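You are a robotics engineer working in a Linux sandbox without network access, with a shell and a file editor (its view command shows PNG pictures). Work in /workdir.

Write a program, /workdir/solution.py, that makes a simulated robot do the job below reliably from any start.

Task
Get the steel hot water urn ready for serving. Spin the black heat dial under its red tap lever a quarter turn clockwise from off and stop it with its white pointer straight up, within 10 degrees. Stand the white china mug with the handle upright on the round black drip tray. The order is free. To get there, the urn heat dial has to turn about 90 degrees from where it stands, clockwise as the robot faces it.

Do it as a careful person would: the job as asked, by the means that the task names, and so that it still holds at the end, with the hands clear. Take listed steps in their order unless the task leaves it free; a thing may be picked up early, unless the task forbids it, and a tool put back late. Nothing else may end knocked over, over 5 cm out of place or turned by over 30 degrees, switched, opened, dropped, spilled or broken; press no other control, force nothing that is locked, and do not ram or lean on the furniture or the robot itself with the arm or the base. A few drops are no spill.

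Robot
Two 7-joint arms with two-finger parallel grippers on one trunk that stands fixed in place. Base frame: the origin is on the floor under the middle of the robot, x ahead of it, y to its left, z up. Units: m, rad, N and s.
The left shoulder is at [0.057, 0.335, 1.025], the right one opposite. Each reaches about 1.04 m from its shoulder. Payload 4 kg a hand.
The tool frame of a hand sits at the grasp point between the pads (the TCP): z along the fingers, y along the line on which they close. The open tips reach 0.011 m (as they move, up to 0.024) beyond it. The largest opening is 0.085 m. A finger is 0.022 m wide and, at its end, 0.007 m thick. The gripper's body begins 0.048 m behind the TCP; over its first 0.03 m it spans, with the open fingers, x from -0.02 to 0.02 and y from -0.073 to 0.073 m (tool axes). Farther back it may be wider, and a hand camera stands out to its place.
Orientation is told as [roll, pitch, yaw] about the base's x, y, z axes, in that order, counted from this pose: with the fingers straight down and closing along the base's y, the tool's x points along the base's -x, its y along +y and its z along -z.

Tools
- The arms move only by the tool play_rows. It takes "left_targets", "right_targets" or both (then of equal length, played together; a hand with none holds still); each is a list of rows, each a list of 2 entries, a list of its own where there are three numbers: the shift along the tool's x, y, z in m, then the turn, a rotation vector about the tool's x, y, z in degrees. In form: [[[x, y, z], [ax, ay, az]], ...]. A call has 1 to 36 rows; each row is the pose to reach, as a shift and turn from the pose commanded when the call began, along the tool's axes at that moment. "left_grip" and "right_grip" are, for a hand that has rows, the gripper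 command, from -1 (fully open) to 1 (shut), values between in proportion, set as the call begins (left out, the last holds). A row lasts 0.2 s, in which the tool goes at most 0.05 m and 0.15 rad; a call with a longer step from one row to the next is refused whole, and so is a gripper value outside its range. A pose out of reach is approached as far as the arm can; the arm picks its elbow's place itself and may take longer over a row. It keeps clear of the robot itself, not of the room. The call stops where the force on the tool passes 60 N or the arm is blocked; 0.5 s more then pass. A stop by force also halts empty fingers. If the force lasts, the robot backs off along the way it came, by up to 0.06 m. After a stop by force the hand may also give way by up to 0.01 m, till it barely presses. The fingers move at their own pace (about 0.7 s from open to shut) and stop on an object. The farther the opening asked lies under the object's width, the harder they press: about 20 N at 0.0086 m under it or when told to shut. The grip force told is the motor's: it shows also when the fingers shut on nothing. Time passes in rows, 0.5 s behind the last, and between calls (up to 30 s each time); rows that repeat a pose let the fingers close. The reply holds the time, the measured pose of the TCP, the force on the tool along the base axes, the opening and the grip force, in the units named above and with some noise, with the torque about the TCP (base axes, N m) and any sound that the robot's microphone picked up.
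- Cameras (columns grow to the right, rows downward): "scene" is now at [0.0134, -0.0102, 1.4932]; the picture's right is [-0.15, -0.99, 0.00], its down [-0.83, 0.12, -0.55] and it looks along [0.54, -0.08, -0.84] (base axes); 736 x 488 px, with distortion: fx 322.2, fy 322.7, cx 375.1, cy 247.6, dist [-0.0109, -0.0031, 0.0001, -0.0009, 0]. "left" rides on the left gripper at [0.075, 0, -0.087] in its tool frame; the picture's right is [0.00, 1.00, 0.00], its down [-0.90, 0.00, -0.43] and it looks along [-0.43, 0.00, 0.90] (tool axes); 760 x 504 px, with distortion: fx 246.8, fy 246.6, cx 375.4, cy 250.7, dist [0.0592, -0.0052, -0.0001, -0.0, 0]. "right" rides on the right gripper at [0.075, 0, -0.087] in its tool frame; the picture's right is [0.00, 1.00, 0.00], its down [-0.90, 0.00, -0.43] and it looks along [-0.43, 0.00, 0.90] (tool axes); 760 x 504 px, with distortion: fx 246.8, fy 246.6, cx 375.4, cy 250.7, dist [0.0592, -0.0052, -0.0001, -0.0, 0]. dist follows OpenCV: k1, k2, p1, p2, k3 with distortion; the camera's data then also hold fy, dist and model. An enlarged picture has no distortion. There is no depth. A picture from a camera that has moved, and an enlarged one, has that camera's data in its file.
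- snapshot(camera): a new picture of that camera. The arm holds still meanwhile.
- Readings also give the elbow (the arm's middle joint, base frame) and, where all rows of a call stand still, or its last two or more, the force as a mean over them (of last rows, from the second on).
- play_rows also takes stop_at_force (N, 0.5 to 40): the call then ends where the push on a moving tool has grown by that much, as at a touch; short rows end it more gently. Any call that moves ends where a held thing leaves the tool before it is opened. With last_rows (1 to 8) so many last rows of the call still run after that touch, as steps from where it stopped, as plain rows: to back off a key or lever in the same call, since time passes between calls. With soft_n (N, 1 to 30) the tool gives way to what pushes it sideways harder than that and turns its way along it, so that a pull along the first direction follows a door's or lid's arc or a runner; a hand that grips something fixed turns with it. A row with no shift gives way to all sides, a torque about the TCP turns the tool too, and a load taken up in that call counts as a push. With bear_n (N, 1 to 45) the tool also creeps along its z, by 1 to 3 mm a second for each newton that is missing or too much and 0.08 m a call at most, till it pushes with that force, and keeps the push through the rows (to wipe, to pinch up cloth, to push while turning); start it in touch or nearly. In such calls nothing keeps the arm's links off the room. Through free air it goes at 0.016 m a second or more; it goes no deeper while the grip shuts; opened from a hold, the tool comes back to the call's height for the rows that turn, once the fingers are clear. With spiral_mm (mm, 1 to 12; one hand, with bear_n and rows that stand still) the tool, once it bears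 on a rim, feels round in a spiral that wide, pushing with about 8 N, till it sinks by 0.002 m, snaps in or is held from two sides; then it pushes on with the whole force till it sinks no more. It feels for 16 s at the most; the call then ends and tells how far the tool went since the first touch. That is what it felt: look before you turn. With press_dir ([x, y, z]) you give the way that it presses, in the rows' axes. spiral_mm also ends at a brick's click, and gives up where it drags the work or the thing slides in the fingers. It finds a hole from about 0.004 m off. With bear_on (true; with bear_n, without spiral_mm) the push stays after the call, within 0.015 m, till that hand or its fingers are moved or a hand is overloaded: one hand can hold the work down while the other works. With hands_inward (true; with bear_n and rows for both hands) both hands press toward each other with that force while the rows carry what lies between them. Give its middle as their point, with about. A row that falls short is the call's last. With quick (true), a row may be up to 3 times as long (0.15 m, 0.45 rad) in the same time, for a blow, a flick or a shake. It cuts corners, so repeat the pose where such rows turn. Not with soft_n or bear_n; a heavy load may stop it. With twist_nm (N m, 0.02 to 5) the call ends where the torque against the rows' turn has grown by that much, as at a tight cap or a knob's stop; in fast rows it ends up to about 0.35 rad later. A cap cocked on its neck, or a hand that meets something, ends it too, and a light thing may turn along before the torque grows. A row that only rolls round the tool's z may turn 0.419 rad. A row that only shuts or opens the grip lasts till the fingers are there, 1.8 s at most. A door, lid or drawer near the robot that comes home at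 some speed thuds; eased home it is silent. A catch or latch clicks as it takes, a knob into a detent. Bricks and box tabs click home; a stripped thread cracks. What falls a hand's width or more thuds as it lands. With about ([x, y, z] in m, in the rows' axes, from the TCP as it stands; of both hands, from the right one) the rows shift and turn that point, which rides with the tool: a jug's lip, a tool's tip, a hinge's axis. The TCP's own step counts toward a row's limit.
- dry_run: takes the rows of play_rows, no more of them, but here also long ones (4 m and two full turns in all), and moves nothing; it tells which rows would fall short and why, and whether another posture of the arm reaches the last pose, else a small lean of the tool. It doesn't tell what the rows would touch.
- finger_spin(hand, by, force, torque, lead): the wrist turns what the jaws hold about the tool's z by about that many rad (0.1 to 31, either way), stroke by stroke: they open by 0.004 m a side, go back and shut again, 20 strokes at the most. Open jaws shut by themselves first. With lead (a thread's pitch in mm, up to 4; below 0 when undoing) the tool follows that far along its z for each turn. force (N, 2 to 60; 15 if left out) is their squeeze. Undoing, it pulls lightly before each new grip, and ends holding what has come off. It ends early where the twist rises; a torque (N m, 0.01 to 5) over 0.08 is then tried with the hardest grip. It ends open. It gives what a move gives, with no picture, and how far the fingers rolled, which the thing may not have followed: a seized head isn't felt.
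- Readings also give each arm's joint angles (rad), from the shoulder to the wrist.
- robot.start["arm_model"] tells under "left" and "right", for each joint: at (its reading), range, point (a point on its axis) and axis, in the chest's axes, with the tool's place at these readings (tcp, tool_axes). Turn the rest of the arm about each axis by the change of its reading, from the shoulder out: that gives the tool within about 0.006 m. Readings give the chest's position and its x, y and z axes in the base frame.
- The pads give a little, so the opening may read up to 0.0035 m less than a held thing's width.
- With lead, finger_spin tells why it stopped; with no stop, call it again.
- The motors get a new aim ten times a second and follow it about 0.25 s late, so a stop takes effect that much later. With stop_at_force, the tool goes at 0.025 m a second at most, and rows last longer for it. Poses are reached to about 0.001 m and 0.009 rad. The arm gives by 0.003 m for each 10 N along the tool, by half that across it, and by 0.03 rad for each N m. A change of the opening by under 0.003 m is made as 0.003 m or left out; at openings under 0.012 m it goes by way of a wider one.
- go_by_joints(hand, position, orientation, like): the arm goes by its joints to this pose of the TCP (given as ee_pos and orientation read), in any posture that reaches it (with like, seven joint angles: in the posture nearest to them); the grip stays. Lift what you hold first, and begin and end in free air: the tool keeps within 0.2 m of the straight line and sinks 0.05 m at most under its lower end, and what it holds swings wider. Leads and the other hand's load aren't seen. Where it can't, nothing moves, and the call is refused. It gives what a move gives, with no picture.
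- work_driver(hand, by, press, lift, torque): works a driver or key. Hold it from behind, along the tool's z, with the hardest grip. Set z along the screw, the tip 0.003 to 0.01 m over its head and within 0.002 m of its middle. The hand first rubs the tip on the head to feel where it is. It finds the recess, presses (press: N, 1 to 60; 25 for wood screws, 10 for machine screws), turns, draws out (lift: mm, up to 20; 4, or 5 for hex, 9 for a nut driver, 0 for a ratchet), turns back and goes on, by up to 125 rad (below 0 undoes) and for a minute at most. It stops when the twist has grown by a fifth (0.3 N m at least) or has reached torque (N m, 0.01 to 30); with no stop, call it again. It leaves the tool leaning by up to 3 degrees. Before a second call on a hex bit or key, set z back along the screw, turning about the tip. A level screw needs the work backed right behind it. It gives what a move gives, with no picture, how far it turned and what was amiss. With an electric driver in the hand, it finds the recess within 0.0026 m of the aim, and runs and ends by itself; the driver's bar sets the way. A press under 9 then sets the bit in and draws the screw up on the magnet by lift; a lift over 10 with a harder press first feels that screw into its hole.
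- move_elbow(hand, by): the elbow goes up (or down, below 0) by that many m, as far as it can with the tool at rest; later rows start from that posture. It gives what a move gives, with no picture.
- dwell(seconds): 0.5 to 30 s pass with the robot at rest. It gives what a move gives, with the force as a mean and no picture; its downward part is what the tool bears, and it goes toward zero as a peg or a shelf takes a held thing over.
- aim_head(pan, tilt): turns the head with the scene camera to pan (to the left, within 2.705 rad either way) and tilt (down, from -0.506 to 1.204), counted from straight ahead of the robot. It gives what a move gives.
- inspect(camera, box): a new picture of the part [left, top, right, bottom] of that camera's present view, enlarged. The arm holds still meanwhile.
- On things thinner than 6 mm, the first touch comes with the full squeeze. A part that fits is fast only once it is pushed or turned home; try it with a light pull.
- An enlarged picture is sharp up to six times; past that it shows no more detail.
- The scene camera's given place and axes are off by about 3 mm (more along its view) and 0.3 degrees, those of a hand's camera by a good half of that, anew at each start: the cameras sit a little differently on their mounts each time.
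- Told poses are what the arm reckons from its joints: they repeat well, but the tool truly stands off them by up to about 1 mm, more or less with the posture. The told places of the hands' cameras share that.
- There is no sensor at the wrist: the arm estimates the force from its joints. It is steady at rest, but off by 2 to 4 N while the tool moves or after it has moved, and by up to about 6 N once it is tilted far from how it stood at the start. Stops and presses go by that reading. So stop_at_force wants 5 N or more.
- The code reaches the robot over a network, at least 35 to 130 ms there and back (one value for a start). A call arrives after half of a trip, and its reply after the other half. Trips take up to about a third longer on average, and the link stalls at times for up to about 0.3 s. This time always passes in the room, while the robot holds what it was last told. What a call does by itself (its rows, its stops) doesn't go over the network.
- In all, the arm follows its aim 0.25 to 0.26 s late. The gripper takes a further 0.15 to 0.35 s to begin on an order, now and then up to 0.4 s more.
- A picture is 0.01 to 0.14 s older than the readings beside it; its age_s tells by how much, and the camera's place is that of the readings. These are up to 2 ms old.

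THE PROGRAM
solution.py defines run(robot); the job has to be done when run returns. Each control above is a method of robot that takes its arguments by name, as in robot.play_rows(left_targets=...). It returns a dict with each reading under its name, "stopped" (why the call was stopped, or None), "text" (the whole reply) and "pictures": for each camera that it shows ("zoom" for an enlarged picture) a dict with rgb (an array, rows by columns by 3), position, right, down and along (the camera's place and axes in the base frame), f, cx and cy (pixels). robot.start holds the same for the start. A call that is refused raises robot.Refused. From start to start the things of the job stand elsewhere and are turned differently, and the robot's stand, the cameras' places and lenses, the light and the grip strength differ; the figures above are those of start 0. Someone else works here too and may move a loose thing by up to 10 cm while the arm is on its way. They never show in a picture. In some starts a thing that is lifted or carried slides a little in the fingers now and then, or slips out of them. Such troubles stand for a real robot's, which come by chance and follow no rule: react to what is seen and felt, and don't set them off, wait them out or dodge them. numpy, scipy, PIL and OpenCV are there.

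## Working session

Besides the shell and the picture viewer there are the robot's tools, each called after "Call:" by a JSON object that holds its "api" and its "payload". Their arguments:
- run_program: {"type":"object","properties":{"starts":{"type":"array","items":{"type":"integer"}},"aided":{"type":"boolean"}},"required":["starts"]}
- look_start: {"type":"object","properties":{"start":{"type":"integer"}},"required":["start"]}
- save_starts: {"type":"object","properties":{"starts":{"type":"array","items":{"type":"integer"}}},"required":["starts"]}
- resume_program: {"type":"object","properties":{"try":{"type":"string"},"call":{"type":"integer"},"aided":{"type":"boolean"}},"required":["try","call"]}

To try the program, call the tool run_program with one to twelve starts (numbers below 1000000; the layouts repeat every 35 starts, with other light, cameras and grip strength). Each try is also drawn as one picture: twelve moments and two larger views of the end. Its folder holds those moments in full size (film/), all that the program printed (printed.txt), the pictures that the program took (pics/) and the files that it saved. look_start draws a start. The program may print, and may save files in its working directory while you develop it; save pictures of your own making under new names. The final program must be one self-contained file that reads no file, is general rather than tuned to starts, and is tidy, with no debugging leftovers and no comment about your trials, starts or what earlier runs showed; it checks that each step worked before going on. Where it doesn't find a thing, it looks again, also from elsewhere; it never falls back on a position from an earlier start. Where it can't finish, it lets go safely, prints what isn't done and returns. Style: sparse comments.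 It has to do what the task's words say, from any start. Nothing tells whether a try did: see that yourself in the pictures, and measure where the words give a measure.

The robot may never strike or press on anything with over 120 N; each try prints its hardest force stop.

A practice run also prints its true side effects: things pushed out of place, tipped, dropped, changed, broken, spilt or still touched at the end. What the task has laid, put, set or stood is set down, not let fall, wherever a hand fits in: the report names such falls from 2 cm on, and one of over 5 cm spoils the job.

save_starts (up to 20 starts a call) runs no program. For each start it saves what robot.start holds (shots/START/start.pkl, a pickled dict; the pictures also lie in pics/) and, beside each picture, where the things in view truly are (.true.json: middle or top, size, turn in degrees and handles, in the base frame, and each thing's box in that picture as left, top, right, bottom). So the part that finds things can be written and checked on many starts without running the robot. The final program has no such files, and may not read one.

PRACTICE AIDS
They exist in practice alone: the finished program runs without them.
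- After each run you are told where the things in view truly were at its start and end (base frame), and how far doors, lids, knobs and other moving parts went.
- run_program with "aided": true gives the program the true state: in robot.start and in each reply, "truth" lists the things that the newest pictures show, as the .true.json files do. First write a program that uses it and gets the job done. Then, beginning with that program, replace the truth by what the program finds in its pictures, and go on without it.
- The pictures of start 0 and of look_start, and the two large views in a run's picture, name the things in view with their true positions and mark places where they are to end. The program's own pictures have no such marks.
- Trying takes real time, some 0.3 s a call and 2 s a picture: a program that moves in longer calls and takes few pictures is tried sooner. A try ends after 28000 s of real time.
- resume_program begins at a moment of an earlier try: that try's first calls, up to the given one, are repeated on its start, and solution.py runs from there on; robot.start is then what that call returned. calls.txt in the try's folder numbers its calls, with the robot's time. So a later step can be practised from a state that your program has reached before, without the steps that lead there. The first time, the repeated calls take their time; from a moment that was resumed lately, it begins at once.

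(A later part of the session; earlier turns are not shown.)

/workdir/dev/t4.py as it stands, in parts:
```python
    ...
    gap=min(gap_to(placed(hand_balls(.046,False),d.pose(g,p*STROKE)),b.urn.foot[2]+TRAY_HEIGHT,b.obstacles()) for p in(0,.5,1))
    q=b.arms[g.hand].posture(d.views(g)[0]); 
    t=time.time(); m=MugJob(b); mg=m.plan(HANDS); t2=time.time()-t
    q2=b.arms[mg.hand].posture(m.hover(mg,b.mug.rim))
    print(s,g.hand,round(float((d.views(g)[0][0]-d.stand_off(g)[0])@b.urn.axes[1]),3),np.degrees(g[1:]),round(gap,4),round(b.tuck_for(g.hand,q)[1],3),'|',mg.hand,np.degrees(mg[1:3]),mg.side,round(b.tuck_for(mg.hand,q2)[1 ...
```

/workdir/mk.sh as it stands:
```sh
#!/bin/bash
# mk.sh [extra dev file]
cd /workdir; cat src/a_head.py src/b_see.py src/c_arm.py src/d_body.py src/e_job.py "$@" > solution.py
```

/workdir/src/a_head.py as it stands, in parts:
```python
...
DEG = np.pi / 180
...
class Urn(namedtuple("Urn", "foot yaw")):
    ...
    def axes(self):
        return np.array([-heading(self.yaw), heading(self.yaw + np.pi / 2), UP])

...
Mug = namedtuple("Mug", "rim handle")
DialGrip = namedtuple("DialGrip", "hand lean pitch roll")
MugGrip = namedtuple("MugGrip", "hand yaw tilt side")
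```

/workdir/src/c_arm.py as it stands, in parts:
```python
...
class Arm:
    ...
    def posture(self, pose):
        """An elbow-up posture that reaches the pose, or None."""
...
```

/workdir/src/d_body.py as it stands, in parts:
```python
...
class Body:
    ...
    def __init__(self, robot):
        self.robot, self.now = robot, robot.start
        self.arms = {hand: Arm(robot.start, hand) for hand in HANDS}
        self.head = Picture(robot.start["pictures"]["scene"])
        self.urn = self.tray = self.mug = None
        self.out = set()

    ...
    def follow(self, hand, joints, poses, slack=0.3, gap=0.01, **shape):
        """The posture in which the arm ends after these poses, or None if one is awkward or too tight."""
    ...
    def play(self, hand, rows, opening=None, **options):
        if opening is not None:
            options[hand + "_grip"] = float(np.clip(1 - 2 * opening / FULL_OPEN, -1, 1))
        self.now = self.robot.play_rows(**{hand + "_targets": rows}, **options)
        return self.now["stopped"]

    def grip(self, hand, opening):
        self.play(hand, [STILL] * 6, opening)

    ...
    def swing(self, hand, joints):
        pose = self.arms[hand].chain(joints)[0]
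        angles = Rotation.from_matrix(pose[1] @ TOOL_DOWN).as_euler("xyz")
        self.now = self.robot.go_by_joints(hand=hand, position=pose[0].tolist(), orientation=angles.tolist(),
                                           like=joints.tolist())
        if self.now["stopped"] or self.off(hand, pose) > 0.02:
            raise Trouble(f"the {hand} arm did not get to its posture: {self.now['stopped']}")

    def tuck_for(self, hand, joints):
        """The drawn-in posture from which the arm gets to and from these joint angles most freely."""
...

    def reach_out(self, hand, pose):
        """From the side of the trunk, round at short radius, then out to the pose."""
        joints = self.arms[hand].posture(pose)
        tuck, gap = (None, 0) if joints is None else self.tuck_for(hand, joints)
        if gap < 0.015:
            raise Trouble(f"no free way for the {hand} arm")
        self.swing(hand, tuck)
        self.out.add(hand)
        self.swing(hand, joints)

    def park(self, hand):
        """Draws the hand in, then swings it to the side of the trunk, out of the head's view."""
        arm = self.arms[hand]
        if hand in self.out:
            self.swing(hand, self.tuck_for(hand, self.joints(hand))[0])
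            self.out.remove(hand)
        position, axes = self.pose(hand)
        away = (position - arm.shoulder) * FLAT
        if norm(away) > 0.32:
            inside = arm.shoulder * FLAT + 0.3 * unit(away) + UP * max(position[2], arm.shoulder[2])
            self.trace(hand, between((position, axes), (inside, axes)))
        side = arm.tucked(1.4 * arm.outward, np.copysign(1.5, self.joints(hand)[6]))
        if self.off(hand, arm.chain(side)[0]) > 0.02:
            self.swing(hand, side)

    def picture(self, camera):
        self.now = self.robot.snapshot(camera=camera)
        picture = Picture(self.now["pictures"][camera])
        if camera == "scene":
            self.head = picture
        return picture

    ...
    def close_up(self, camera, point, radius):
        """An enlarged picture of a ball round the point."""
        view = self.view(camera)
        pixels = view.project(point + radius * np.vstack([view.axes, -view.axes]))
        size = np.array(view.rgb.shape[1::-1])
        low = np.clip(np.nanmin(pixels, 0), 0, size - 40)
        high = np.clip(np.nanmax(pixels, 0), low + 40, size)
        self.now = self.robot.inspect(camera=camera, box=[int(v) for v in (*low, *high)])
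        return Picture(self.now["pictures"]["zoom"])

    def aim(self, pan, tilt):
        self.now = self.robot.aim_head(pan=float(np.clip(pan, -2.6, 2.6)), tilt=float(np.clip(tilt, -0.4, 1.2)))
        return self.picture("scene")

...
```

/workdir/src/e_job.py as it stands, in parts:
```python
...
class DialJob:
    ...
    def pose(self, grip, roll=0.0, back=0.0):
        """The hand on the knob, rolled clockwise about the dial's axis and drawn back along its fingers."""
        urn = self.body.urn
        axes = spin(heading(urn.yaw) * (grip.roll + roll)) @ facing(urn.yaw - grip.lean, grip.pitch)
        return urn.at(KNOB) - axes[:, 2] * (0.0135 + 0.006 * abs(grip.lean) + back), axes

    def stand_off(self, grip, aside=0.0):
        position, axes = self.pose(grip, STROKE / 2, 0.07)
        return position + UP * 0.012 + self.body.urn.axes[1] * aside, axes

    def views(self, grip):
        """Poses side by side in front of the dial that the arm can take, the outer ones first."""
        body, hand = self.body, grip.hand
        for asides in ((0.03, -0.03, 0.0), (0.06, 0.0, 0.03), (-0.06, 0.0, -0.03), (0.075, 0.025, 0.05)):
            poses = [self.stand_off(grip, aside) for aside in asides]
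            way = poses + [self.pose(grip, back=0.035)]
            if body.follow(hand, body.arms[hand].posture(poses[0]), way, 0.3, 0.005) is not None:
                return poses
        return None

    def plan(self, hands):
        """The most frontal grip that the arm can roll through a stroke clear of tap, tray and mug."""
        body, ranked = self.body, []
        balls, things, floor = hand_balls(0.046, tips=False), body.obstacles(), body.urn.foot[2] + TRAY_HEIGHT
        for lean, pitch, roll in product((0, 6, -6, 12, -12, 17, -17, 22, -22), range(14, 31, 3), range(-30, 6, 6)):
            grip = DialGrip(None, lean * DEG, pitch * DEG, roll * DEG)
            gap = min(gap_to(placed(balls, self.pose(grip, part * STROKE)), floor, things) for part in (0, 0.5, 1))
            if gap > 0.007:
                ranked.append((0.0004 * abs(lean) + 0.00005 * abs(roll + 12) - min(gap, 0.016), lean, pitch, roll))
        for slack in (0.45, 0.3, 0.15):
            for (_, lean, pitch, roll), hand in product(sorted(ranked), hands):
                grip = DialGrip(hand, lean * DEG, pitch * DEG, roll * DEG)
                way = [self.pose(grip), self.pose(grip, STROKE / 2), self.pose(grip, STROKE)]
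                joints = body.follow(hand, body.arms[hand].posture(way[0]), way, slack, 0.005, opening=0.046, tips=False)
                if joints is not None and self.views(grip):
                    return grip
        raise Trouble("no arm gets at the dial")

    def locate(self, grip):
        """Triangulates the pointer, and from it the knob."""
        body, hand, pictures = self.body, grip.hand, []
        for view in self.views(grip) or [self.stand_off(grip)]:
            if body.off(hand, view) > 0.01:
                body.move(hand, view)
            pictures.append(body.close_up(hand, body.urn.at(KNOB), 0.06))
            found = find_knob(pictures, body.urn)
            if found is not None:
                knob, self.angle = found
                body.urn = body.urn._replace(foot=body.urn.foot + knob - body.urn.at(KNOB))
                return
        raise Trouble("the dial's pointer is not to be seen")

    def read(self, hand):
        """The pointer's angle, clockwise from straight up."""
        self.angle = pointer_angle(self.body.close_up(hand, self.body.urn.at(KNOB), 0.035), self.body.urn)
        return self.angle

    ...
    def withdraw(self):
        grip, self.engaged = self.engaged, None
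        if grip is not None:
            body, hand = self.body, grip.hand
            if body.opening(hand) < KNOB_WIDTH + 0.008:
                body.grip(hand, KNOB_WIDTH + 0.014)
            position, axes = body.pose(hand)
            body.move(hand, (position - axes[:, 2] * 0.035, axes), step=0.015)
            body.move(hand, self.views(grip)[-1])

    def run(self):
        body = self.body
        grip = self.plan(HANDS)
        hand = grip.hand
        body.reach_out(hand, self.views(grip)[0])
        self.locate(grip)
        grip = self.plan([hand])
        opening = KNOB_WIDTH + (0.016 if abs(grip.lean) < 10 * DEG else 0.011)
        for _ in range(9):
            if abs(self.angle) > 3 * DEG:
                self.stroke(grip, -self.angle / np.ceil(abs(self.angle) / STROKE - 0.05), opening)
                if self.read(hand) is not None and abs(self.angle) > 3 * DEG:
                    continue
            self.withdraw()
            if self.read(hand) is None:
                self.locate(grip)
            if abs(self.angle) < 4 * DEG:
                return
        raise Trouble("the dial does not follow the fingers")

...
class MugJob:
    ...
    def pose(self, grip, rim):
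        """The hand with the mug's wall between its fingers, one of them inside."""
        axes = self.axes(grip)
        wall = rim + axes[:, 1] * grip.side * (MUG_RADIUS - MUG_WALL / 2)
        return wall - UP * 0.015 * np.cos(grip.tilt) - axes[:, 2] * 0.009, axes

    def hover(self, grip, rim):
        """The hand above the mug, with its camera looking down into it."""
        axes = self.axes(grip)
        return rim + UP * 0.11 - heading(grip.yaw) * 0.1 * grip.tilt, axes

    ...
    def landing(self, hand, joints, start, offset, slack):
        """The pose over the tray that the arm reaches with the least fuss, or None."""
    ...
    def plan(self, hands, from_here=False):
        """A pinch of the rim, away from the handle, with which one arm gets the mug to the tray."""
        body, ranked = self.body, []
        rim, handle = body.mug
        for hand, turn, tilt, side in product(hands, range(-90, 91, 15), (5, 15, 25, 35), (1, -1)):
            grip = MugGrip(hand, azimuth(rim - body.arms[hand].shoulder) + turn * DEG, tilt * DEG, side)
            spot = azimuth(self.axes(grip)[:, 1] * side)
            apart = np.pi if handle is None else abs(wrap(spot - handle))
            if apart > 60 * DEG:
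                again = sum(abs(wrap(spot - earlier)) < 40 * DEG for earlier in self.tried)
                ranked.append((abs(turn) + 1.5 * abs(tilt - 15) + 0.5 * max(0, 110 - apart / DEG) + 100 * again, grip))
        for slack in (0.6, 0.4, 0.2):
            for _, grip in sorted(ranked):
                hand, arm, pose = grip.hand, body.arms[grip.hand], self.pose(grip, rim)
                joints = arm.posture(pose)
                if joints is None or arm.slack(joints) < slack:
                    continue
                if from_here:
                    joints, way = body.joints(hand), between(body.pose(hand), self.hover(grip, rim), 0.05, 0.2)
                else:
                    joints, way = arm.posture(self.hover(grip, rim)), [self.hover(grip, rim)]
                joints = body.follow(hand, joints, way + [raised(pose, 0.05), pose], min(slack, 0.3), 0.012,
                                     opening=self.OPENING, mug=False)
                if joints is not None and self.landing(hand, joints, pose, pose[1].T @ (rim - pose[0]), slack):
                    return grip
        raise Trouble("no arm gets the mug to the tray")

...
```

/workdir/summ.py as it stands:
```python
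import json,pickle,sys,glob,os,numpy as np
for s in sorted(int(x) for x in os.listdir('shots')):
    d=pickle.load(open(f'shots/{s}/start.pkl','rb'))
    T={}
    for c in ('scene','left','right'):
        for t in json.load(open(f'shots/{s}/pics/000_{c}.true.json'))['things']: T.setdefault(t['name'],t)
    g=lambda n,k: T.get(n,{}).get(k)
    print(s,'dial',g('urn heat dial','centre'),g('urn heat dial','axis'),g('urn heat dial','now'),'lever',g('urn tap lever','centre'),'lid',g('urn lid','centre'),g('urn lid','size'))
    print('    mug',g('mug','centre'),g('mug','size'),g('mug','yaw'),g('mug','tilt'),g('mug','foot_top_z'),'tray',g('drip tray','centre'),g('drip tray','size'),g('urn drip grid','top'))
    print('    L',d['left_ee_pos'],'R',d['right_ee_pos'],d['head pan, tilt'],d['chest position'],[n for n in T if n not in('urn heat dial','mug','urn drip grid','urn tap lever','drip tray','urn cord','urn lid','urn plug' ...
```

```bash
cd /workdir && python - <<'EOF'
p='src/d_body.py'; s=open(p).read()
old=s[s.index("    def reach_out(self, hand, pose):"):s.index("    def park(self, hand):")]
new='''    def route(self, hand, pose):
        """The postures by which the parked arm gets to the pose, or None."""
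        joints = self.arms[hand].posture(pose)
        tuck, gap = (None, 0) if joints is None else self.tuck_for(hand, joints)
        return (tuck, joints) if gap > 0.02 else None

    def reach_out(self, hand, pose):
        """From the side of the trunk, round at short radius, then out to the pose."""
        tuck, joints = self.route(hand, pose)
        self.swing(hand, tuck)
        self.out.add(hand)
        self.swing(hand, joints)

'''
s=s.replace(old,new); open(p,'w').write(s)
p='src/e_job.py'; s=open(p).read()
s=s.replace("""                if joints is not None and self.views(grip):
                    return grip""","""                views = joints is not None and self.views(grip)
                if views and (hand in body.out or body.route(hand, views[0])):
                    return grip""")
s=s.replace("""                if joints is not None and self.landing(hand, joints, pose, pose[1].T @ (rim - pose[0]), slack):
                    return grip""","""                if joints is not None and self.landing(hand, joints, pose, pose[1].T @ (rim - pose[0]), slack):
                    if from_here or body.route(hand, self.hover(grip, rim)):
                        return grip""")
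open(p,'w').write(s)
EOF
./mk.sh dev/aid1.py; python dev/t4.py | awk '$1==1||$1==8||$1==9||$1==0'; python summ.py | head -40
```

```text
0 right 0.03 [  0.  17. -12.] 0.0149 0.035 | left [-2.469 15.   ] -1 0.097 0.16 0.07
1 left 0.06 [ 17.  26. -30.] 0.0103 0.055 | left [-51.928  25.   ] 1 0.1 1.87 0.13
8 right 0.075 [  0.  20. -24.] 0.0138 0.042 | right [45.957 15.   ] -1 0.098 0.71 0.08
9 right 0.03 [  0.  17. -12.] 0.0149 0.036 | right [45.904 15.   ] -1 0.098 0.19 0.08
0 dial [0.771, -0.02, 0.768] [0.94, 0.34, 0.0] 0.0 lever [0.739, -0.031, 0.908] lid [0.907, 0.03, 1.071] [0.274, 0.274, 0.074]
    mug [0.664, 0.295, 0.757] [0.116, 0.078, 0.095] -137.0 0 [0.71, 0.805] tray [0.622, 0.014, 0.719] [0.108, 0.105, 0.019] [0.628, 0.009, 0.728]
    L [0.5201, 0.3035, 0.9715] R [0.5196, -0.1599, 0.9526] [-0.147, 0.991] [0.0, -0.0, 1.0248] []
1 dial [0.431, -0.559, 0.768] [0.91, -0.42, 0.0] 0.0 lever [0.4, -0.545, 0.908] lid [0.562, -0.62, 1.071] [0.274, 0.274, 0.074]
    mug [0.549, -0.255, 0.757] [0.116, 0.078, 0.095] 40.0 0 [0.71, 0.805] tray [0.35, -0.43, 0.719] [0.108, 0.105, 0.019] [0.35, -0.438, 0.728]
    L [0.3751, -0.0243, 0.9527] R [0.3786, -0.4653, 0.9894] [-0.452, 0.749] [-0.0002, -0.0001, 1.0248] ['hot water urn']
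2 dial [0.771, -0.02, 0.768] [0.94, 0.34, 0.0] 0.0 lever [0.739, -0.031, 0.908] lid [0.907, 0.03, 1.071] [0.274, 0.274, 0.074]
    mug [0.629, 0.26, 0.757] [0.116, 0.078, 0.095] 22.0 0 [0.71, 0.805] tray [0.622, 0.014, 0.719] [0.108, 0.105, 0.019] [0.628, 0.008, 0.728]
    L [0.5079, 0.1932, 1.0095] R [0.5188, -0.1624, 1.0348] [0.229, 0.873] [-0.0001, 0.0001, 1.0248] []
3 dial [0.771, -0.02, 0.768] [0.94, 0.34, 0.0] 0.0 lever [0.739, -0.031, 0.908] lid [0.907, 0.03, 1.071] [0.274, 0.274, 0.074]
    mug [0.699, 0.258, 0.757] [0.116, 0.078, 0.095] -115.0 0 [0.71, 0.805] tray [0.622, 0.014, 0.719] [0.108, 0.105, 0.019] [0.628, 0.009, 0.728]
    L [0.5704, 0.2597, 0.9557] R [0.5272, -0.132, 0.9505] [0.522, 0.806] [-0.0001, -0.0001, 1.0248] ['hot water urn']
4 dial [0.735, -0.055, 0.768] [0.94, 0.34, 0.0] 0.0 lever [0.704, -0.066, 0.908] lid [0.871, -0.005, 1.071] [0.274, 0.274, 0.074]
    mug [0.603, 0.169, 0.757] [0.116, 0.078, 0.095] 84.0 0 [0.71, 0.805] tray [0.587, -0.021, 0.719] [0.108, 0.105, 0.019] [0.593, -0.027, 0.728]
    L [0.4876, 0.241, 1.0098] R [0.5126, -0.1826, 1.0293] [0.368, 1.056] [-0.0001, 0.0001, 1.0247] []
5 dial [0.735, -0.126, 0.768] [0.94, 0.34, 0.0] 0.0 lever [0.704, -0.137, 0.908] lid [0.871, -0.076, 1.071] [0.274, 0.274, 0.074]
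    mug [0.616, 0.178, 0.757] [0.116, 0.078, 0.095] 137.0 0 [0.71, 0.805] tray [0.587, -0.092, 0.719] [0.108, 0.105, 0.019] [0.593, -0.097, 0.728]
    L [0.5274, 0.1297, 0.9812] R [0.4831, -0.2487, 1.0249] [0.332, 1.075] [-0.0001, -0.0001, 1.0249] ['hot water urn']
6 dial [0.771, -0.09, 0.768] [0.94, 0.34, 0.0] 0.0 lever [0.739, -0.102, 0.908] lid [0.907, -0.041, 1.071] [0.274, 0.274, 0.074]
    mug [0.655, 0.136, 0.757] [0.116, 0.078, 0.095] 48.0 0 [0.71, 0.805] tray [0.622, -0.056, 0.719] [0.108, 0.105, 0.019] [0.628, -0.062, 0.728]
    L [0.5141, 0.1769, 1.0045] R [0.534, -0.249, 0.9565] [0.337, 1.098] [0.0001, 0.0001, 1.0248] []
7 dial [0.735, -0.055, 0.768] [0.94, 0.34, 0.0] 0.0 lever [0.704, -0.066, 0.908] lid [0.871, -0.005, 1.071] [0.274, 0.274, 0.074]
    mug [0.605, 0.173, 0.757] [0.116, 0.078, 0.095] 12.0 0 [0.71, 0.805] tray [0.587, -0.021, 0.719] [0.108, 0.105, 0.019] [0.593, -0.027, 0.728]
    L [0.5562, 0.2839, 0.9538] R [0.4753, -0.2646, 1.0145] [0.044, 1.056] [-0.0, 0.0001, 1.0249] []
8 dial [0.7, -0.09, 0.768] [0.94, 0.34, 0.0] 0.0 lever [0.669, -0.102, 0.908] lid [0.836, -0.041, 1.071] [0.274, 0.274, 0.074]
    mug [0.544, 0.162, 0.757] [0.116, 0.078, 0.095] 34.0 0 [0.71, 0.805] tray [0.552, -0.056, 0.719] [0.108, 0.105, 0.019] [0.557, -0.062, 0.728]
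    L [0.521, 0.1581, 0.9491] R [0.4904, -0.234, 0.9953] [0.405, 1.051] [-0.0002, -0.0, 1.0248] ['hot water urn']
9 dial [0.735, -0.055, 0.768] [0.94, 0.34, 0.0] 0.0 lever [0.704, -0.066, 0.908] lid [0.871, -0.005, 1.071] [0.274, 0.274, 0.074]
    mug [0.571, 0.167, 0.757] [0.116, 0.078, 0.095] -24.0 0 [0.71, 0.805] tray [0.587, -0.021, 0.719] [0.108, 0.105, 0.019] [0.593, -0.027, 0.728]
    L [0.5185, 0.1629, 0.9608] R [0.5121, -0.1819, 1.0128] [0.258, 0.862] [0.0001, -0.0001, 1.0248] ['hot water urn']
10 dial [0.806, -0.126, 0.768] [0.94, 0.34, 0.0] 0.0 lever [0.775, -0.137, 0.908] lid None None
    mug [0.761, 0.218, 0.757] [0.116, 0.078, 0.095] 112.0 0 [0.71, 0.805] tray [0.658, -0.092, 0.719] [0.108, 0.105, 0.019] [0.663, -0.097, 0.728]
    L [0.4992, 0.2149, 0.9775] R [0.5685, -0.3335, 0.9409] [-0.07, 0.775] [-0.0, 0.0, 1.0247] []
11 dial [0.735, -0.126, 0.768] [0.94, 0.34, 0.0] 0.0 lever [0.704, -0.137, 0.908] lid None None
    mug [0.552, 0.1, 0.757] [0.116, 0.078, 0.095] -131.0 0 [0.71, 0.805] tray [0.587, -0.092, 0.719] [0.108, 0.105, 0.019] [0.593, -0.097, 0.728]
    L [0.5084, 0.1925, 0.9933] R [0.5194, -0.3554, 0.9843] [0.208, 0.785] [-0.0, 0.0001, 1.025] []
12 dial [0.735, -0.055, 0.768] [0.94, 0.34, 0.0] 0.0 lever [0.704, -0.067, 0.908] lid [0.871, -0.006, 1.071] [0.274, 0.274, 0.074]
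    mug [0.705, 0.302, 0.757] [0.116, 0.078, 0.095] 133.0 0 [0.71, 0.805] tray [0.587, -0.021, 0.719] [0.108, 0.105, 0.019] [0.593, -0.027, 0.728]
    L [0.5499, 0.3024, 0.9341] R [0.5244, -0.1442, 0.9942] [0.099, 0.887] [-0.0, -0.0, 1.0249] ['hot water urn']
13 dial [0.771, -0.161, 0.768] [0.94, 0.34, 0.0] 0.0 lever [0.739, -0.172, 0.908] lid [0.907, -0.112, 1.071] [0.274, 0.274, 0.074]
```

```bash
cd /workdir && python - <<'EOF'
p='src/e_job.py'; s=open(p).read()
old=s[s.index("    def views(self, grip):"):s.index("    def plan(self, hands):")]
new='''    def with_views(self, grip):
        """The grip with places side by side from which its arm can look at the dial, or None."""
        body, hand = self.body, grip.hand
        for asides in ((0.03, -0.03, 0.0), (0.06, 0.0, 0.03), (-0.06, 0.0, -0.03), (0.075, 0.025, 0.05)):
            way = [self.stand_off(grip, aside) for aside in asides] + [self.pose(grip, back=0.035)]
            if body.follow(hand, body.arms[hand].posture(way[0]), way, 0.2, 0.005) is not None:
                if hand in body.out or body.route(hand, way[0]):
                    return grip._replace(asides=asides)
        return None

'''
s=s.replace(old,new)
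s=s.replace("grip = DialGrip(None, lean * DEG, pitch * DEG, roll * DEG)","grip = DialGrip(None, lean * DEG, pitch * DEG, roll * DEG, None)")
s=s.replace("grip = DialGrip(hand, lean * DEG, pitch * DEG, roll * DEG)","grip = DialGrip(hand, lean * DEG, pitch * DEG, roll * DEG, None)")
s=s.replace("""                views = joints is not None and self.views(grip)
                if views and (hand in body.out or body.route(hand, views[0])):
                    return grip""","""                grip = joints is not None and self.with_views(grip)
                if grip:
                    return grip""")
s=s.replace("""        for view in self.views(grip) or [self.stand_off(grip)]:
            if""","""        for aside in grip.asides:
            view = self.stand_off(grip, aside)
            if""")
s=s.replace("self.views(grip)[-1]","self.stand_off(grip, grip.asides[-1])").replace("self.views(grip)[0]","self.stand_off(grip, grip.asides[0])")
open(p,'w').write(s)
p='src/a_head.py'; s=open(p).read()
s=s.replace('"hand lean pitch roll"','"hand lean pitch roll asides"'); open(p,'w').write(s)
p='dev/t4.py'; s=open(p).read()
s=s.replace("round(float((d.views(g)[0][0]-d.stand_off(g)[0])@b.urn.axes[1]),3)","g.asides").replace("d.views(g)[0]","d.stand_off(g,g.asides[0])").replace("g[1:])","g[1:4])"); open(p,'w').write(s)
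EOF
./mk.sh dev/aid1.py; python dev/t4.py | awk '$1==1||$1==8||$1==9||$1==0'
```

```text
0 right (0.03, -0.03, 0.0) [  0.  17. -12.] 0.0149 0.035 | left [-2.469 15.   ] -1 0.097 0.21 0.09
1 left (0.06, 0.0, 0.03) [ 17.  26. -30.] 0.0103 0.055 | left [-51.928  25.   ] 1 0.1 2.0 0.11
8 right (0.03, -0.03, 0.0) [  0.  17. -12.] 0.0149 0.037 | right [45.957 15.   ] -1 0.098 0.18 0.08
9 right (0.03, -0.03, 0.0) [  0.  17. -12.] 0.0149 0.036 | right [45.904 15.   ] -1 0.098 0.19 0.08
```

Call:
{"api": "run_program", "payload": {"starts": [0,1], "aided": true}}

```text
start 0: the program crashed; ended at 15 s after 10 calls; force stops 0; side effects: none; picture: runs/008_start0/film.png
truly, at the start (base frame, m): urn heat dial middle [0.771, -0.02, 0.768], turned to 0.0 degrees (shut 0.0, open 180.0); mug middle [0.664, 0.295, 0.757], turned -137.0 degrees; urn drip grid top [0.628, 0.009, 0.728], turned 160.0 degrees; urn tap lever middle [0.739, -0.031, 0.908], turned to 0.0 degrees (shut 0.0, open 60.0); drip tray middle [0.622, 0.014, 0.719], turned -135.0 degrees; urn cord middle [0.794, -0.245, 0.618]; urn lid middle [0.907, 0.03, 1.071], turned -70.0 degrees; urn plug middle [0.734, -0.38, 0.62], turned -135.0 degrees
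truly, at the end (base frame, m): urn heat dial middle [0.771, -0.02, 0.768], turned to 0.0 degrees (shut 0.0, open 180.0); mug middle [0.664, 0.295, 0.757], turned -137.0 degrees; urn drip grid top [0.628, 0.009, 0.728], turned 160.0 degrees
truly, parts that move: urn heat dial turns from 0 (shut) to 180 (open) degrees: 0 at the start, 0 to 0 on the way, 0 at the end; urn tap lever turns from 0 (shut) to 60 (open) degrees: 0 at the start, 0 to 0 on the way, 0 at the end
1 play_rows right 2.2 8 [0.3392, -0.2287, 1.0249] [-0.475, 0.04, -0.836, 1.906, 0.031, 1.206, 2.775] F [-0.3, 0.8, -0.5] w 0.0853 0.1 []
2 go_by_joints right 6.6 0 [0.1084, -0.603, 1.0338] [-1.267, -0.051, 0.124, 1.951, 0.007, 1.243, 1.491] F [-0.6, -0.9, 0.1] w 0.0853 0.0 []
3 play_rows left 8.5 7 [0.3562, 0.3148, 1.025] [-1.056, 0.072, -1.15, 1.902, 0.072, 1.208, 3.023] F [0.7, 1.4, 0.9] w 0.0853 0.1 []
4 go_by_joints left 13.7 0 [0.1078, 0.6027, 1.0339] [-1.401, -0.051, 0.0, 1.95, 0.002, 1.239, 1.501] F [2.9, 0.5, 0.7] w 0.0853 0.0 []
5 snapshot {'camera': 'scene'} dial 0.0 mug [0.664, 0.295, 0.757] 0 tray [0.622, 0.014, 0.719]
6 aim_head right 15.0 0 [0.1085, -0.6029, 1.0339] [-1.267, -0.051, 0.124, 1.951, 0.009, 1.243, 1.491] F [0.0, 1.6, 0.0] w 0.0853 0.1 []
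7 snapshot {'camera': 'scene'} dial 0.0 mug [0.664, 0.295, 0.757] 0 tray [0.622, 0.014, 0.719]
8 inspect {'camera': 'scene', 'box': [286, 155, 434, 304]} dial 0.0 mug [0.664, 0.295, 0.757] 0 tray [0.622, 0.014, 0.719]
9 inspect {'camera': 'scene', 'box': [235, 193, 437, 396]} dial 0.0 mug [0.664, 0.295, 0.757] 0 tray [0.622, 0.014, 0.719]
10 inspect {'camera': 'scene', 'box': [222, 266, 308, 353]} dial 0.0 mug [0.664, 0.295, 0.757] 0 tray [0.622, 0.014, 0.719]
Traceback (most recent call last):
  File "solution.py", line 809, in run
    d=DialJob(b); print(d.plan(HANDS)); d.run()
                        ~~~~~~^^^^^^^
  File "solution.py", line 439, in plan
    joints = body.follow(hand, body.arms[hand].posture(way[0]), way, slack, 0.005, opening=0.046, tips=False)
  File "solution.py", line 276, in follow
    if joints is None or arm.slack(joints) < slack or self.clearance(hand, joints, **shape) < gap:
                                                      ~~~~~~~~~~~~~~^^^^^^^^^^^^^^^^^^^^^^^
  File "solution.py", line 266, in clearance
    far = self.arms[other].balls(self.joints(other), FULL_OPEN)
                                 ~~~~~~~~~~~^^^^^^^
  File "solution.py", line 244, in joints
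    return np.array(self.now[hand + "_joint angles"])
                    ~~~~~~~~^^^^^^^^^^^^^^^^^^^^^^^^
KeyError: 'left_joint angles'

start 1: the program crashed; ended at 16 s after 10 calls; force stops 0; side effects: none; picture: runs/008_start1/film.png
truly, at the start (base frame, m): urn heat dial middle [0.431, -0.559, 0.768], turned to 0.0 degrees (shut 0.0, open 180.0); mug middle [0.549, -0.255, 0.757], turned 40.0 degrees; urn drip grid top [0.35, -0.438, 0.728], turned 115.0 degrees; urn tap lever middle [0.4, -0.545, 0.908], turned to 0.0 degrees (shut 0.0, open 60.0); urn lid middle [0.562, -0.62, 1.071], turned -115.0 degrees; drip tray middle [0.35, -0.43, 0.719], turned 180.0 degrees; hot water urn middle [0.536, -0.608, 0.877], turned -115.0 degrees
truly, at the end (base frame, m): urn heat dial middle [0.431, -0.559, 0.768], turned to 0.0 degrees (shut 0.0, open 180.0); mug middle [0.549, -0.255, 0.757], turned 40.0 degrees; urn drip grid top [0.35, -0.438, 0.728], turned 115.0 degrees; urn tap lever middle [0.4, -0.545, 0.908], turned to 0.0 degrees (shut 0.0, open 60.0); drip tray middle [0.35, -0.43, 0.719], turned 180.0 degrees
truly, parts that move: urn heat dial turns from 0 (shut) to 180 (open) degrees: 0 at the start, 0 to 0 on the way, 0 at the end; urn tap lever turns from 0 (shut) to 60 (open) degrees: 0 at the start, 0 to 0 on the way, 0 at the end; thermometer needle turns from -120 (shut) to 120 (open) degrees: -80 at the start, -80 to -80 on the way, -80 at the end
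1 play_rows right 1.4 4 [0.3378, -0.4485, 1.0246] [0.122, 0.005, 0.536, 1.929, -0.002, 1.206, -2.724] F [0.5, -0.9, 0.8] w 0.0852 0.1 []
2 go_by_joints right 5.9 0 [0.1077, -0.6029, 1.0333] [-1.213, -0.054, 0.183, 1.955, 0.007, 1.239, -1.51] F [2.0, 0.3, 0.7] w 0.0852 0.0 []
3 play_rows left 7.9 7 [0.2608, 0.1072, 1.0248] [0.742, 0.016, -0.091, 1.916, 0.0, 1.208, 2.309] F [-0.8, -0.3, 1.3] w 0.0852 0.1 []
4 go_by_joints left 14.0 0 [0.1082, 0.602, 1.034] [-1.272, -0.056, 0.119, 1.957, 0.009, 1.237, 1.491] F [1.9, 0.5, 1.7] w 0.0852 0.0 []
5 snapshot {'camera': 'scene'} dial 0.0 mug [0.549, -0.255, 0.757] 0 tray [0.35, -0.43, 0.719]
6 aim_head right 15.5 0 [0.1079, -0.6029, 1.0334] [-1.211, -0.054, 0.183, 1.955, 0.007, 1.239, -1.511] F [0.7, 0.1, 0.4] w 0.0852 0.0 []
7 snapshot {'camera': 'scene'} dial 0.0 mug [0.549, -0.255, 0.757] 0 tray [0.35, -0.43, 0.719]
8 inspect {'camera': 'scene', 'box': [264, 143, 417, 296]} dial 0.0 mug [0.549, -0.255, 0.757] 0 tray [0.35, -0.43, 0.719]
9 inspect {'camera': 'scene', 'box': [218, 185, 424, 391]} dial 0.0 mug [0.549, -0.255, 0.757] 0 tray [0.35, -0.43, 0.719]
10 inspect {'camera': 'scene', 'box': [219, 275, 311, 367]} dial 0.0 mug [0.549, -0.255, 0.757] 0 tray [0.35, -0.43, 0.719]
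Traceback (most recent call last):
  File "solution.py", line 809, in run
    d=DialJob(b); print(d.plan(HANDS)); d.run()
                        ~~~~~~^^^^^^^
  File "solution.py", line 439, in plan
    joints = body.follow(hand, body.arms[hand].posture(way[0]), way, slack, 0.005, opening=0.046, tips=False)
  File "solution.py", line 276, in follow
    if joints is None or arm.slack(joints) < slack or self.clearance(hand, joints, **shape) < gap:
                                                      ~~~~~~~~~~~~~~^^^^^^^^^^^^^^^^^^^^^^^
  File "solution.py", line 266, in clearance
    far = self.arms[other].balls(self.joints(other), FULL_OPEN)
                                 ~~~~~~~~~~~^^^^^^^
  File "solution.py", line 244, in joints
    return np.array(self.now[hand + "_joint angles"])
                    ~~~~~~~~^^^^^^^^^^^^^^^^^^^^^^^^
KeyError: 'right_joint angles'
```

```bash
cd /workdir && python - <<'EOF'
p='src/d_body.py'; s=open(p).read()
s=s.replace("self.robot, self.now = robot, robot.start","self.robot, self.now = robot, dict(robot.start)")
s=s.replace("""self.now = self.robot.play_rows(**{hand + "_targets": rows}, **options)""","""self.now.update(self.robot.play_rows(**{hand + "_targets": rows}, **options))""")
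s=s.replace("""self.now = self.robot.go_by_joints(hand=hand, position=pose[0].tolist(), orientation=angles.tolist(),
                                           like=joints.tolist())""","""self.now.update(self.robot.go_by_joints(hand=hand, position=pose[0].tolist(), orientation=angles.tolist(),
                                                like=joints.tolist()))""")
s=s.replace("self.now = self.robot.snapshot(camera=camera)","self.now.update(self.robot.snapshot(camera=camera))")
s=s.replace("self.now = self.robot.inspect(camera=camera, box=[int(v) for v in (*low, *high)])","self.now.update(self.robot.inspect(camera=camera, box=[int(v) for v in (*low, *high)]))")
s=s.replace("self.now = self.robot.aim_head(pan=float(np.clip(pan, -2.6, 2.6)), tilt=float(np.clip(tilt, -0.4, 1.2)))","self.now.update(self.robot.aim_head(pan=float(np.clip(pan, -2.6, 2.6)), tilt=float(np.clip(tilt, -0.4, 1.2))))")
open(p,'w').write(s)
EOF
grep -n "self.now =" src/*.py; ./mk.sh dev/aid1.py
```

```text
src/d_body.py:7:        self.robot, self.now = robot, dict(robot.start)
```

Call:
{"api": "run_program", "payload": {"starts": [0,1], "aided": true}}

```text
start 0: the program ran to its end; ended at 126 s after 64 calls; force stops 0; side effects: none; picture: runs/009_start0/film.png
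truly, at the start (base frame, m): urn heat dial middle [0.771, -0.02, 0.768], turned to 0.0 degrees (shut 0.0, open 180.0); mug middle [0.664, 0.295, 0.757], turned -137.0 degrees; urn drip grid top [0.628, 0.009, 0.728], turned 160.0 degrees; urn tap lever middle [0.739, -0.031, 0.908], turned to 0.0 degrees (shut 0.0, open 60.0); drip tray middle [0.622, 0.014, 0.719], turned -135.0 degrees; urn cord middle [0.794, -0.245, 0.618]; urn lid middle [0.907, 0.03, 1.071], turned -70.0 degrees; urn plug middle [0.734, -0.38, 0.62], turned -135.0 degrees
truly, at the end (base frame, m): urn heat dial middle [0.771, -0.02, 0.768], turned to 90.0 degrees (shut 0.0, open 180.0); mug middle [0.611, 0.006, 0.775], turned -159.0 degrees; urn drip grid top [0.628, 0.009, 0.728], turned 160.0 degrees
truly, parts that move: urn heat dial turns from 0 (shut) to 180 (open) degrees: 0 at the start, 0 to 90 on the way, 90 at the end; urn tap lever turns from 0 (shut) to 60 (open) degrees: 0 at the start, 0 to 0 on the way, 0 at the end
[]
46 go_by_joints left 96.2 0 [0.6523, 0.3088, 0.9138] [0.023, 0.611, -0.014, 1.482, 0.005, 0.789, 0.007] F [1.2, 1.0, -0.1] w 0.0853 0.0 []
47 snapshot {'camera': 'left'} dial 90.0 mug [0.664, 0.295, 0.757] 0 tray [0.622, 0.014, 0.719]
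48 play_rows left 97.8 5 [0.677, 0.3471, 0.8517] [-0.059, 0.74, -0.03, 1.463, -0.007, 0.679, 0.089] F [1.1, 0.5, 1.7] w 0.0416 0.0 []
49 snapshot {'camera': 'left'} dial 90.0 mug [0.664, 0.295, 0.757] 0 tray [0.622, 0.014, 0.719]
50 play_rows left 101.0 13 [0.677, 0.3465, 0.7983] [-0.058, 0.82, -0.028, 1.501, -0.005, 0.559, 0.091] F [1.1, 3.3, 2.2] w 0.0416 0.1 []
51 snapshot {'camera': 'left'} dial 90.0 mug [0.664, 0.295, 0.757] 0 tray [0.622, 0.014, 0.719]
52 play_rows left 103.5 6 [0.6771, 0.3462, 0.7986] [-0.058, 0.82, -0.03, 1.499, -0.007, 0.562, 0.091] F [1.6, 1.6, 1.8] w 0.0071 19.7 []
53 snapshot {'camera': 'left'} dial 90.0 mug [0.665, 0.299, 0.758] 0 tray [0.622, 0.014, 0.719]
54 play_rows left 106.9 14 [0.6567, 0.1962, 0.8126] [0.182, 0.787, -0.049, 1.518, 0.04, 0.572, 0.03] F [2.9, 3.2, -3.4] w 0.0071 20.3 []
55 snapshot {'camera': 'left'} dial 90.0 mug [0.634, 0.153, 0.771] 1 tray [0.622, 0.014, 0.719]
56 play_rows left 110.5 15 [0.6359, 0.0452, 0.8333] [0.398, 0.817, -0.094, 1.374, 0.084, 0.691, 0.009] F [1.1, 1.2, -1.3] w 0.0067 19.8 []
57 snapshot {'camera': 'left'} dial 90.0 mug [0.605, 0.008, 0.789] 5 tray [0.622, 0.014, 0.719]
58 play_rows left 113.4 16 [0.6351, 0.0462, 0.8208] [0.396, 0.834, -0.094, 1.384, 0.086, 0.665, 0.01] F [2.8, 0.7, -1.2] w 0.0067 19.4 ["stopped in row 11 (left hand): the force on the tool changed by as much as was asked; the commanded pose now lies on the row's line, as far along as t"]
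59 play_rows left 115.7 6 [0.6353, 0.0462, 0.8208] [0.396, 0.834, -0.094, 1.384, 0.086, 0.665, 0.01] F [2.1, 0.9, 0.8] w 0.0424 0.2 []
60 play_rows left 117.7 7 [0.635, 0.046, 0.8834] [0.393, 0.75, -0.103, 1.323, 0.077, 0.808, 0.016] F [2.6, 0.7, -0.4] w 0.0424 0.0 []
61 go_by_joints left 120.5 0 [0.3076, 0.2071, 1.0343] [0.408, -0.051, -0.049, 1.95, 0.002, 1.241, -0.002] F [1.1, 0.6, 0.2] w 0.0424 0.1 []
62 go_by_joints left 125.8 0 [0.108, 0.603, 1.0342] [-1.239, -0.052, 0.157, 1.951, 0.005, 1.243, -1.503] F [2.6, 2.2, 0.3] w 0.0424 0.1 []
63 inspect {'camera': 'scene', 'box': [234, 193, 437, 396]} dial 90.0 mug [0.611, 0.006, 0.775] 0 tray [0.622, 0.014, 0.719]
64 inspect {'camera': 'scene', 'box': [318, 271, 408, 361]} dial 90.0 mug [0.611, 0.006, 0.775] 0 tray [0.622, 0.014, 0.719]
DONE True

start 1: the program ran to its end; ended at 176 s after 92 calls; force stops 0; side effects: none; picture: runs/009_start1/film.png
truly, at the start (base frame, m): urn heat dial middle [0.431, -0.559, 0.768], turned to 0.0 degrees (shut 0.0, open 180.0); mug middle [0.549, -0.255, 0.757], turned 40.0 degrees; urn drip grid top [0.35, -0.438, 0.728], turned 115.0 degrees; urn tap lever middle [0.4, -0.545, 0.908], turned to 0.0 degrees (shut 0.0, open 60.0); urn lid middle [0.562, -0.62, 1.071], turned -115.0 degrees; drip tray middle [0.35, -0.43, 0.719], turned 180.0 degrees; hot water urn middle [0.536, -0.608, 0.877], turned -115.0 degrees
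truly, at the end (base frame, m): urn heat dial middle [0.432, -0.571, 0.768], turned to 89.9 degrees (shut 0.0, open 180.0); mug middle [0.366, -0.422, 0.775], turned 29.0 degrees; urn drip grid top [0.35, -0.438, 0.728], turned 115.0 degrees; urn tap lever middle [0.401, -0.559, 0.908], turned to 0.0 degrees (shut 0.0, open 60.0); drip tray middle [0.35, -0.43, 0.719], turned 180.0 degrees
truly, parts that move: urn heat dial turns from 0 (shut) to 180 (open) degrees: 0 at the start, 0 to 90 on the way, 89.9 at the end; urn tap lever turns from 0 (shut) to 60 (open) degrees: 0 at the start, 0 to 0 on the way, 0 at the end; thermometer needle turns from -120 (shut) to 120 (open) degrees: -80 at the start, -80 to -60.3 on the way, -60.3 at the end
ows left 144.4 4 [0.4653, -0.2574, 0.9152] [0.944, 0.782, -0.037, 1.208, 0.03, 0.719, -0.007] F [0.4, 1.3, -0.6] w 0.0852 0.0 []
75 snapshot {'camera': 'left'} dial 89.9 mug [0.505, -0.281, 0.757] 0 tray [0.35, -0.43, 0.719]
76 play_rows left 146.1 5 [0.4574, -0.3116, 0.8503] [1.019, 0.949, -0.007, 1.079, 0.04, 0.677, -0.075] F [0.9, 1.8, 1.6] w 0.042 0.0 []
77 snapshot {'camera': 'left'} dial 89.9 mug [0.505, -0.281, 0.757] 0 tray [0.35, -0.43, 0.719]
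78 play_rows left 149.4 13 [0.4567, -0.3122, 0.7989] [1.021, 1.016, -0.005, 1.114, 0.042, 0.576, -0.08] F [-0.9, 0.0, 1.8] w 0.042 0.0 []
79 snapshot {'camera': 'left'} dial 89.9 mug [0.505, -0.281, 0.757] 0 tray [0.35, -0.43, 0.719]
80 play_rows left 151.9 6 [0.457, -0.3119, 0.7999] [1.03, 1.016, 0.005, 1.11, 0.047, 0.583, -0.086] F [0.6, 1.0, 1.5] w 0.0084 34.8 []
81 snapshot {'camera': 'left'} dial 89.9 mug [0.501, -0.281, 0.758] 0 tray [0.35, -0.43, 0.719]
82 play_rows left 154.3 9 [0.4141, -0.3508, 0.8149] [1.096, 1.025, -0.009, 1.037, 0.058, 0.646, -0.091] F [-0.4, 2.0, -2.2] w 0.0084 35.2 []
83 snapshot {'camera': 'left'} dial 89.9 mug [0.461, -0.324, 0.773] 0 tray [0.35, -0.43, 0.719]
84 play_rows left 157.8 14 [0.3158, -0.4391, 0.8341] [1.243, 1.119, -0.04, 0.761, 0.077, 0.82, -0.08] F [-0.9, 2.4, -3.8] w 0.0084 35.1 []
85 snapshot {'camera': 'left'} dial 89.9 mug [0.366, -0.42, 0.792] 1 tray [0.35, -0.43, 0.719]
86 play_rows left 161.1 18 [0.3161, -0.4397, 0.8184] [1.244, 1.14, -0.038, 0.766, 0.079, 0.796, -0.082] F [0.0, 2.2, -0.5] w 0.0084 35.1 ["stopped in row 13 (left hand): the force on the tool changed by as much as was asked; the commanded pose now lies on the row's line, as far along as t"]
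87 play_rows left 163.4 6 [0.3161, -0.4397, 0.8184] [1.244, 1.14, -0.038, 0.766, 0.079, 0.796, -0.082] F [0.6, 1.3, 0.3] w 0.0415 0.1 []
88 play_rows left 165.4 7 [0.3164, -0.44, 0.8834] [1.243, 1.08, -0.045, 0.686, 0.075, 0.935, -0.073] F [-0.7, 1.9, 1.7] w 0.0415 0.0 []
89 go_by_joints left 169.5 0 [0.2706, 0.1503, 1.034] [0.728, -0.052, 0.023, 1.953, 0.005, 1.237, -0.005] F [-0.5, 0.0, 0.0] w 0.0415 0.1 []
90 go_by_joints left 175.3 0 [0.1084, 0.6024, 1.0337] [-1.339, -0.054, 0.061, 1.953, -0.002, 1.237, -1.496] F [0.9, 0.9, 0.9] w 0.0415 0.1 []
91 inspect {'camera': 'scene', 'box': [222, 184, 427, 390]} dial 89.9 mug [0.366, -0.422, 0.775] 0 tray [0.35, -0.43, 0.719]
92 inspect {'camera': 'scene', 'box': [306, 265, 398, 357]} dial 89.9 mug [0.366, -0.422, 0.775] 0 tray [0.35, -0.43, 0.719]
DONE True
```

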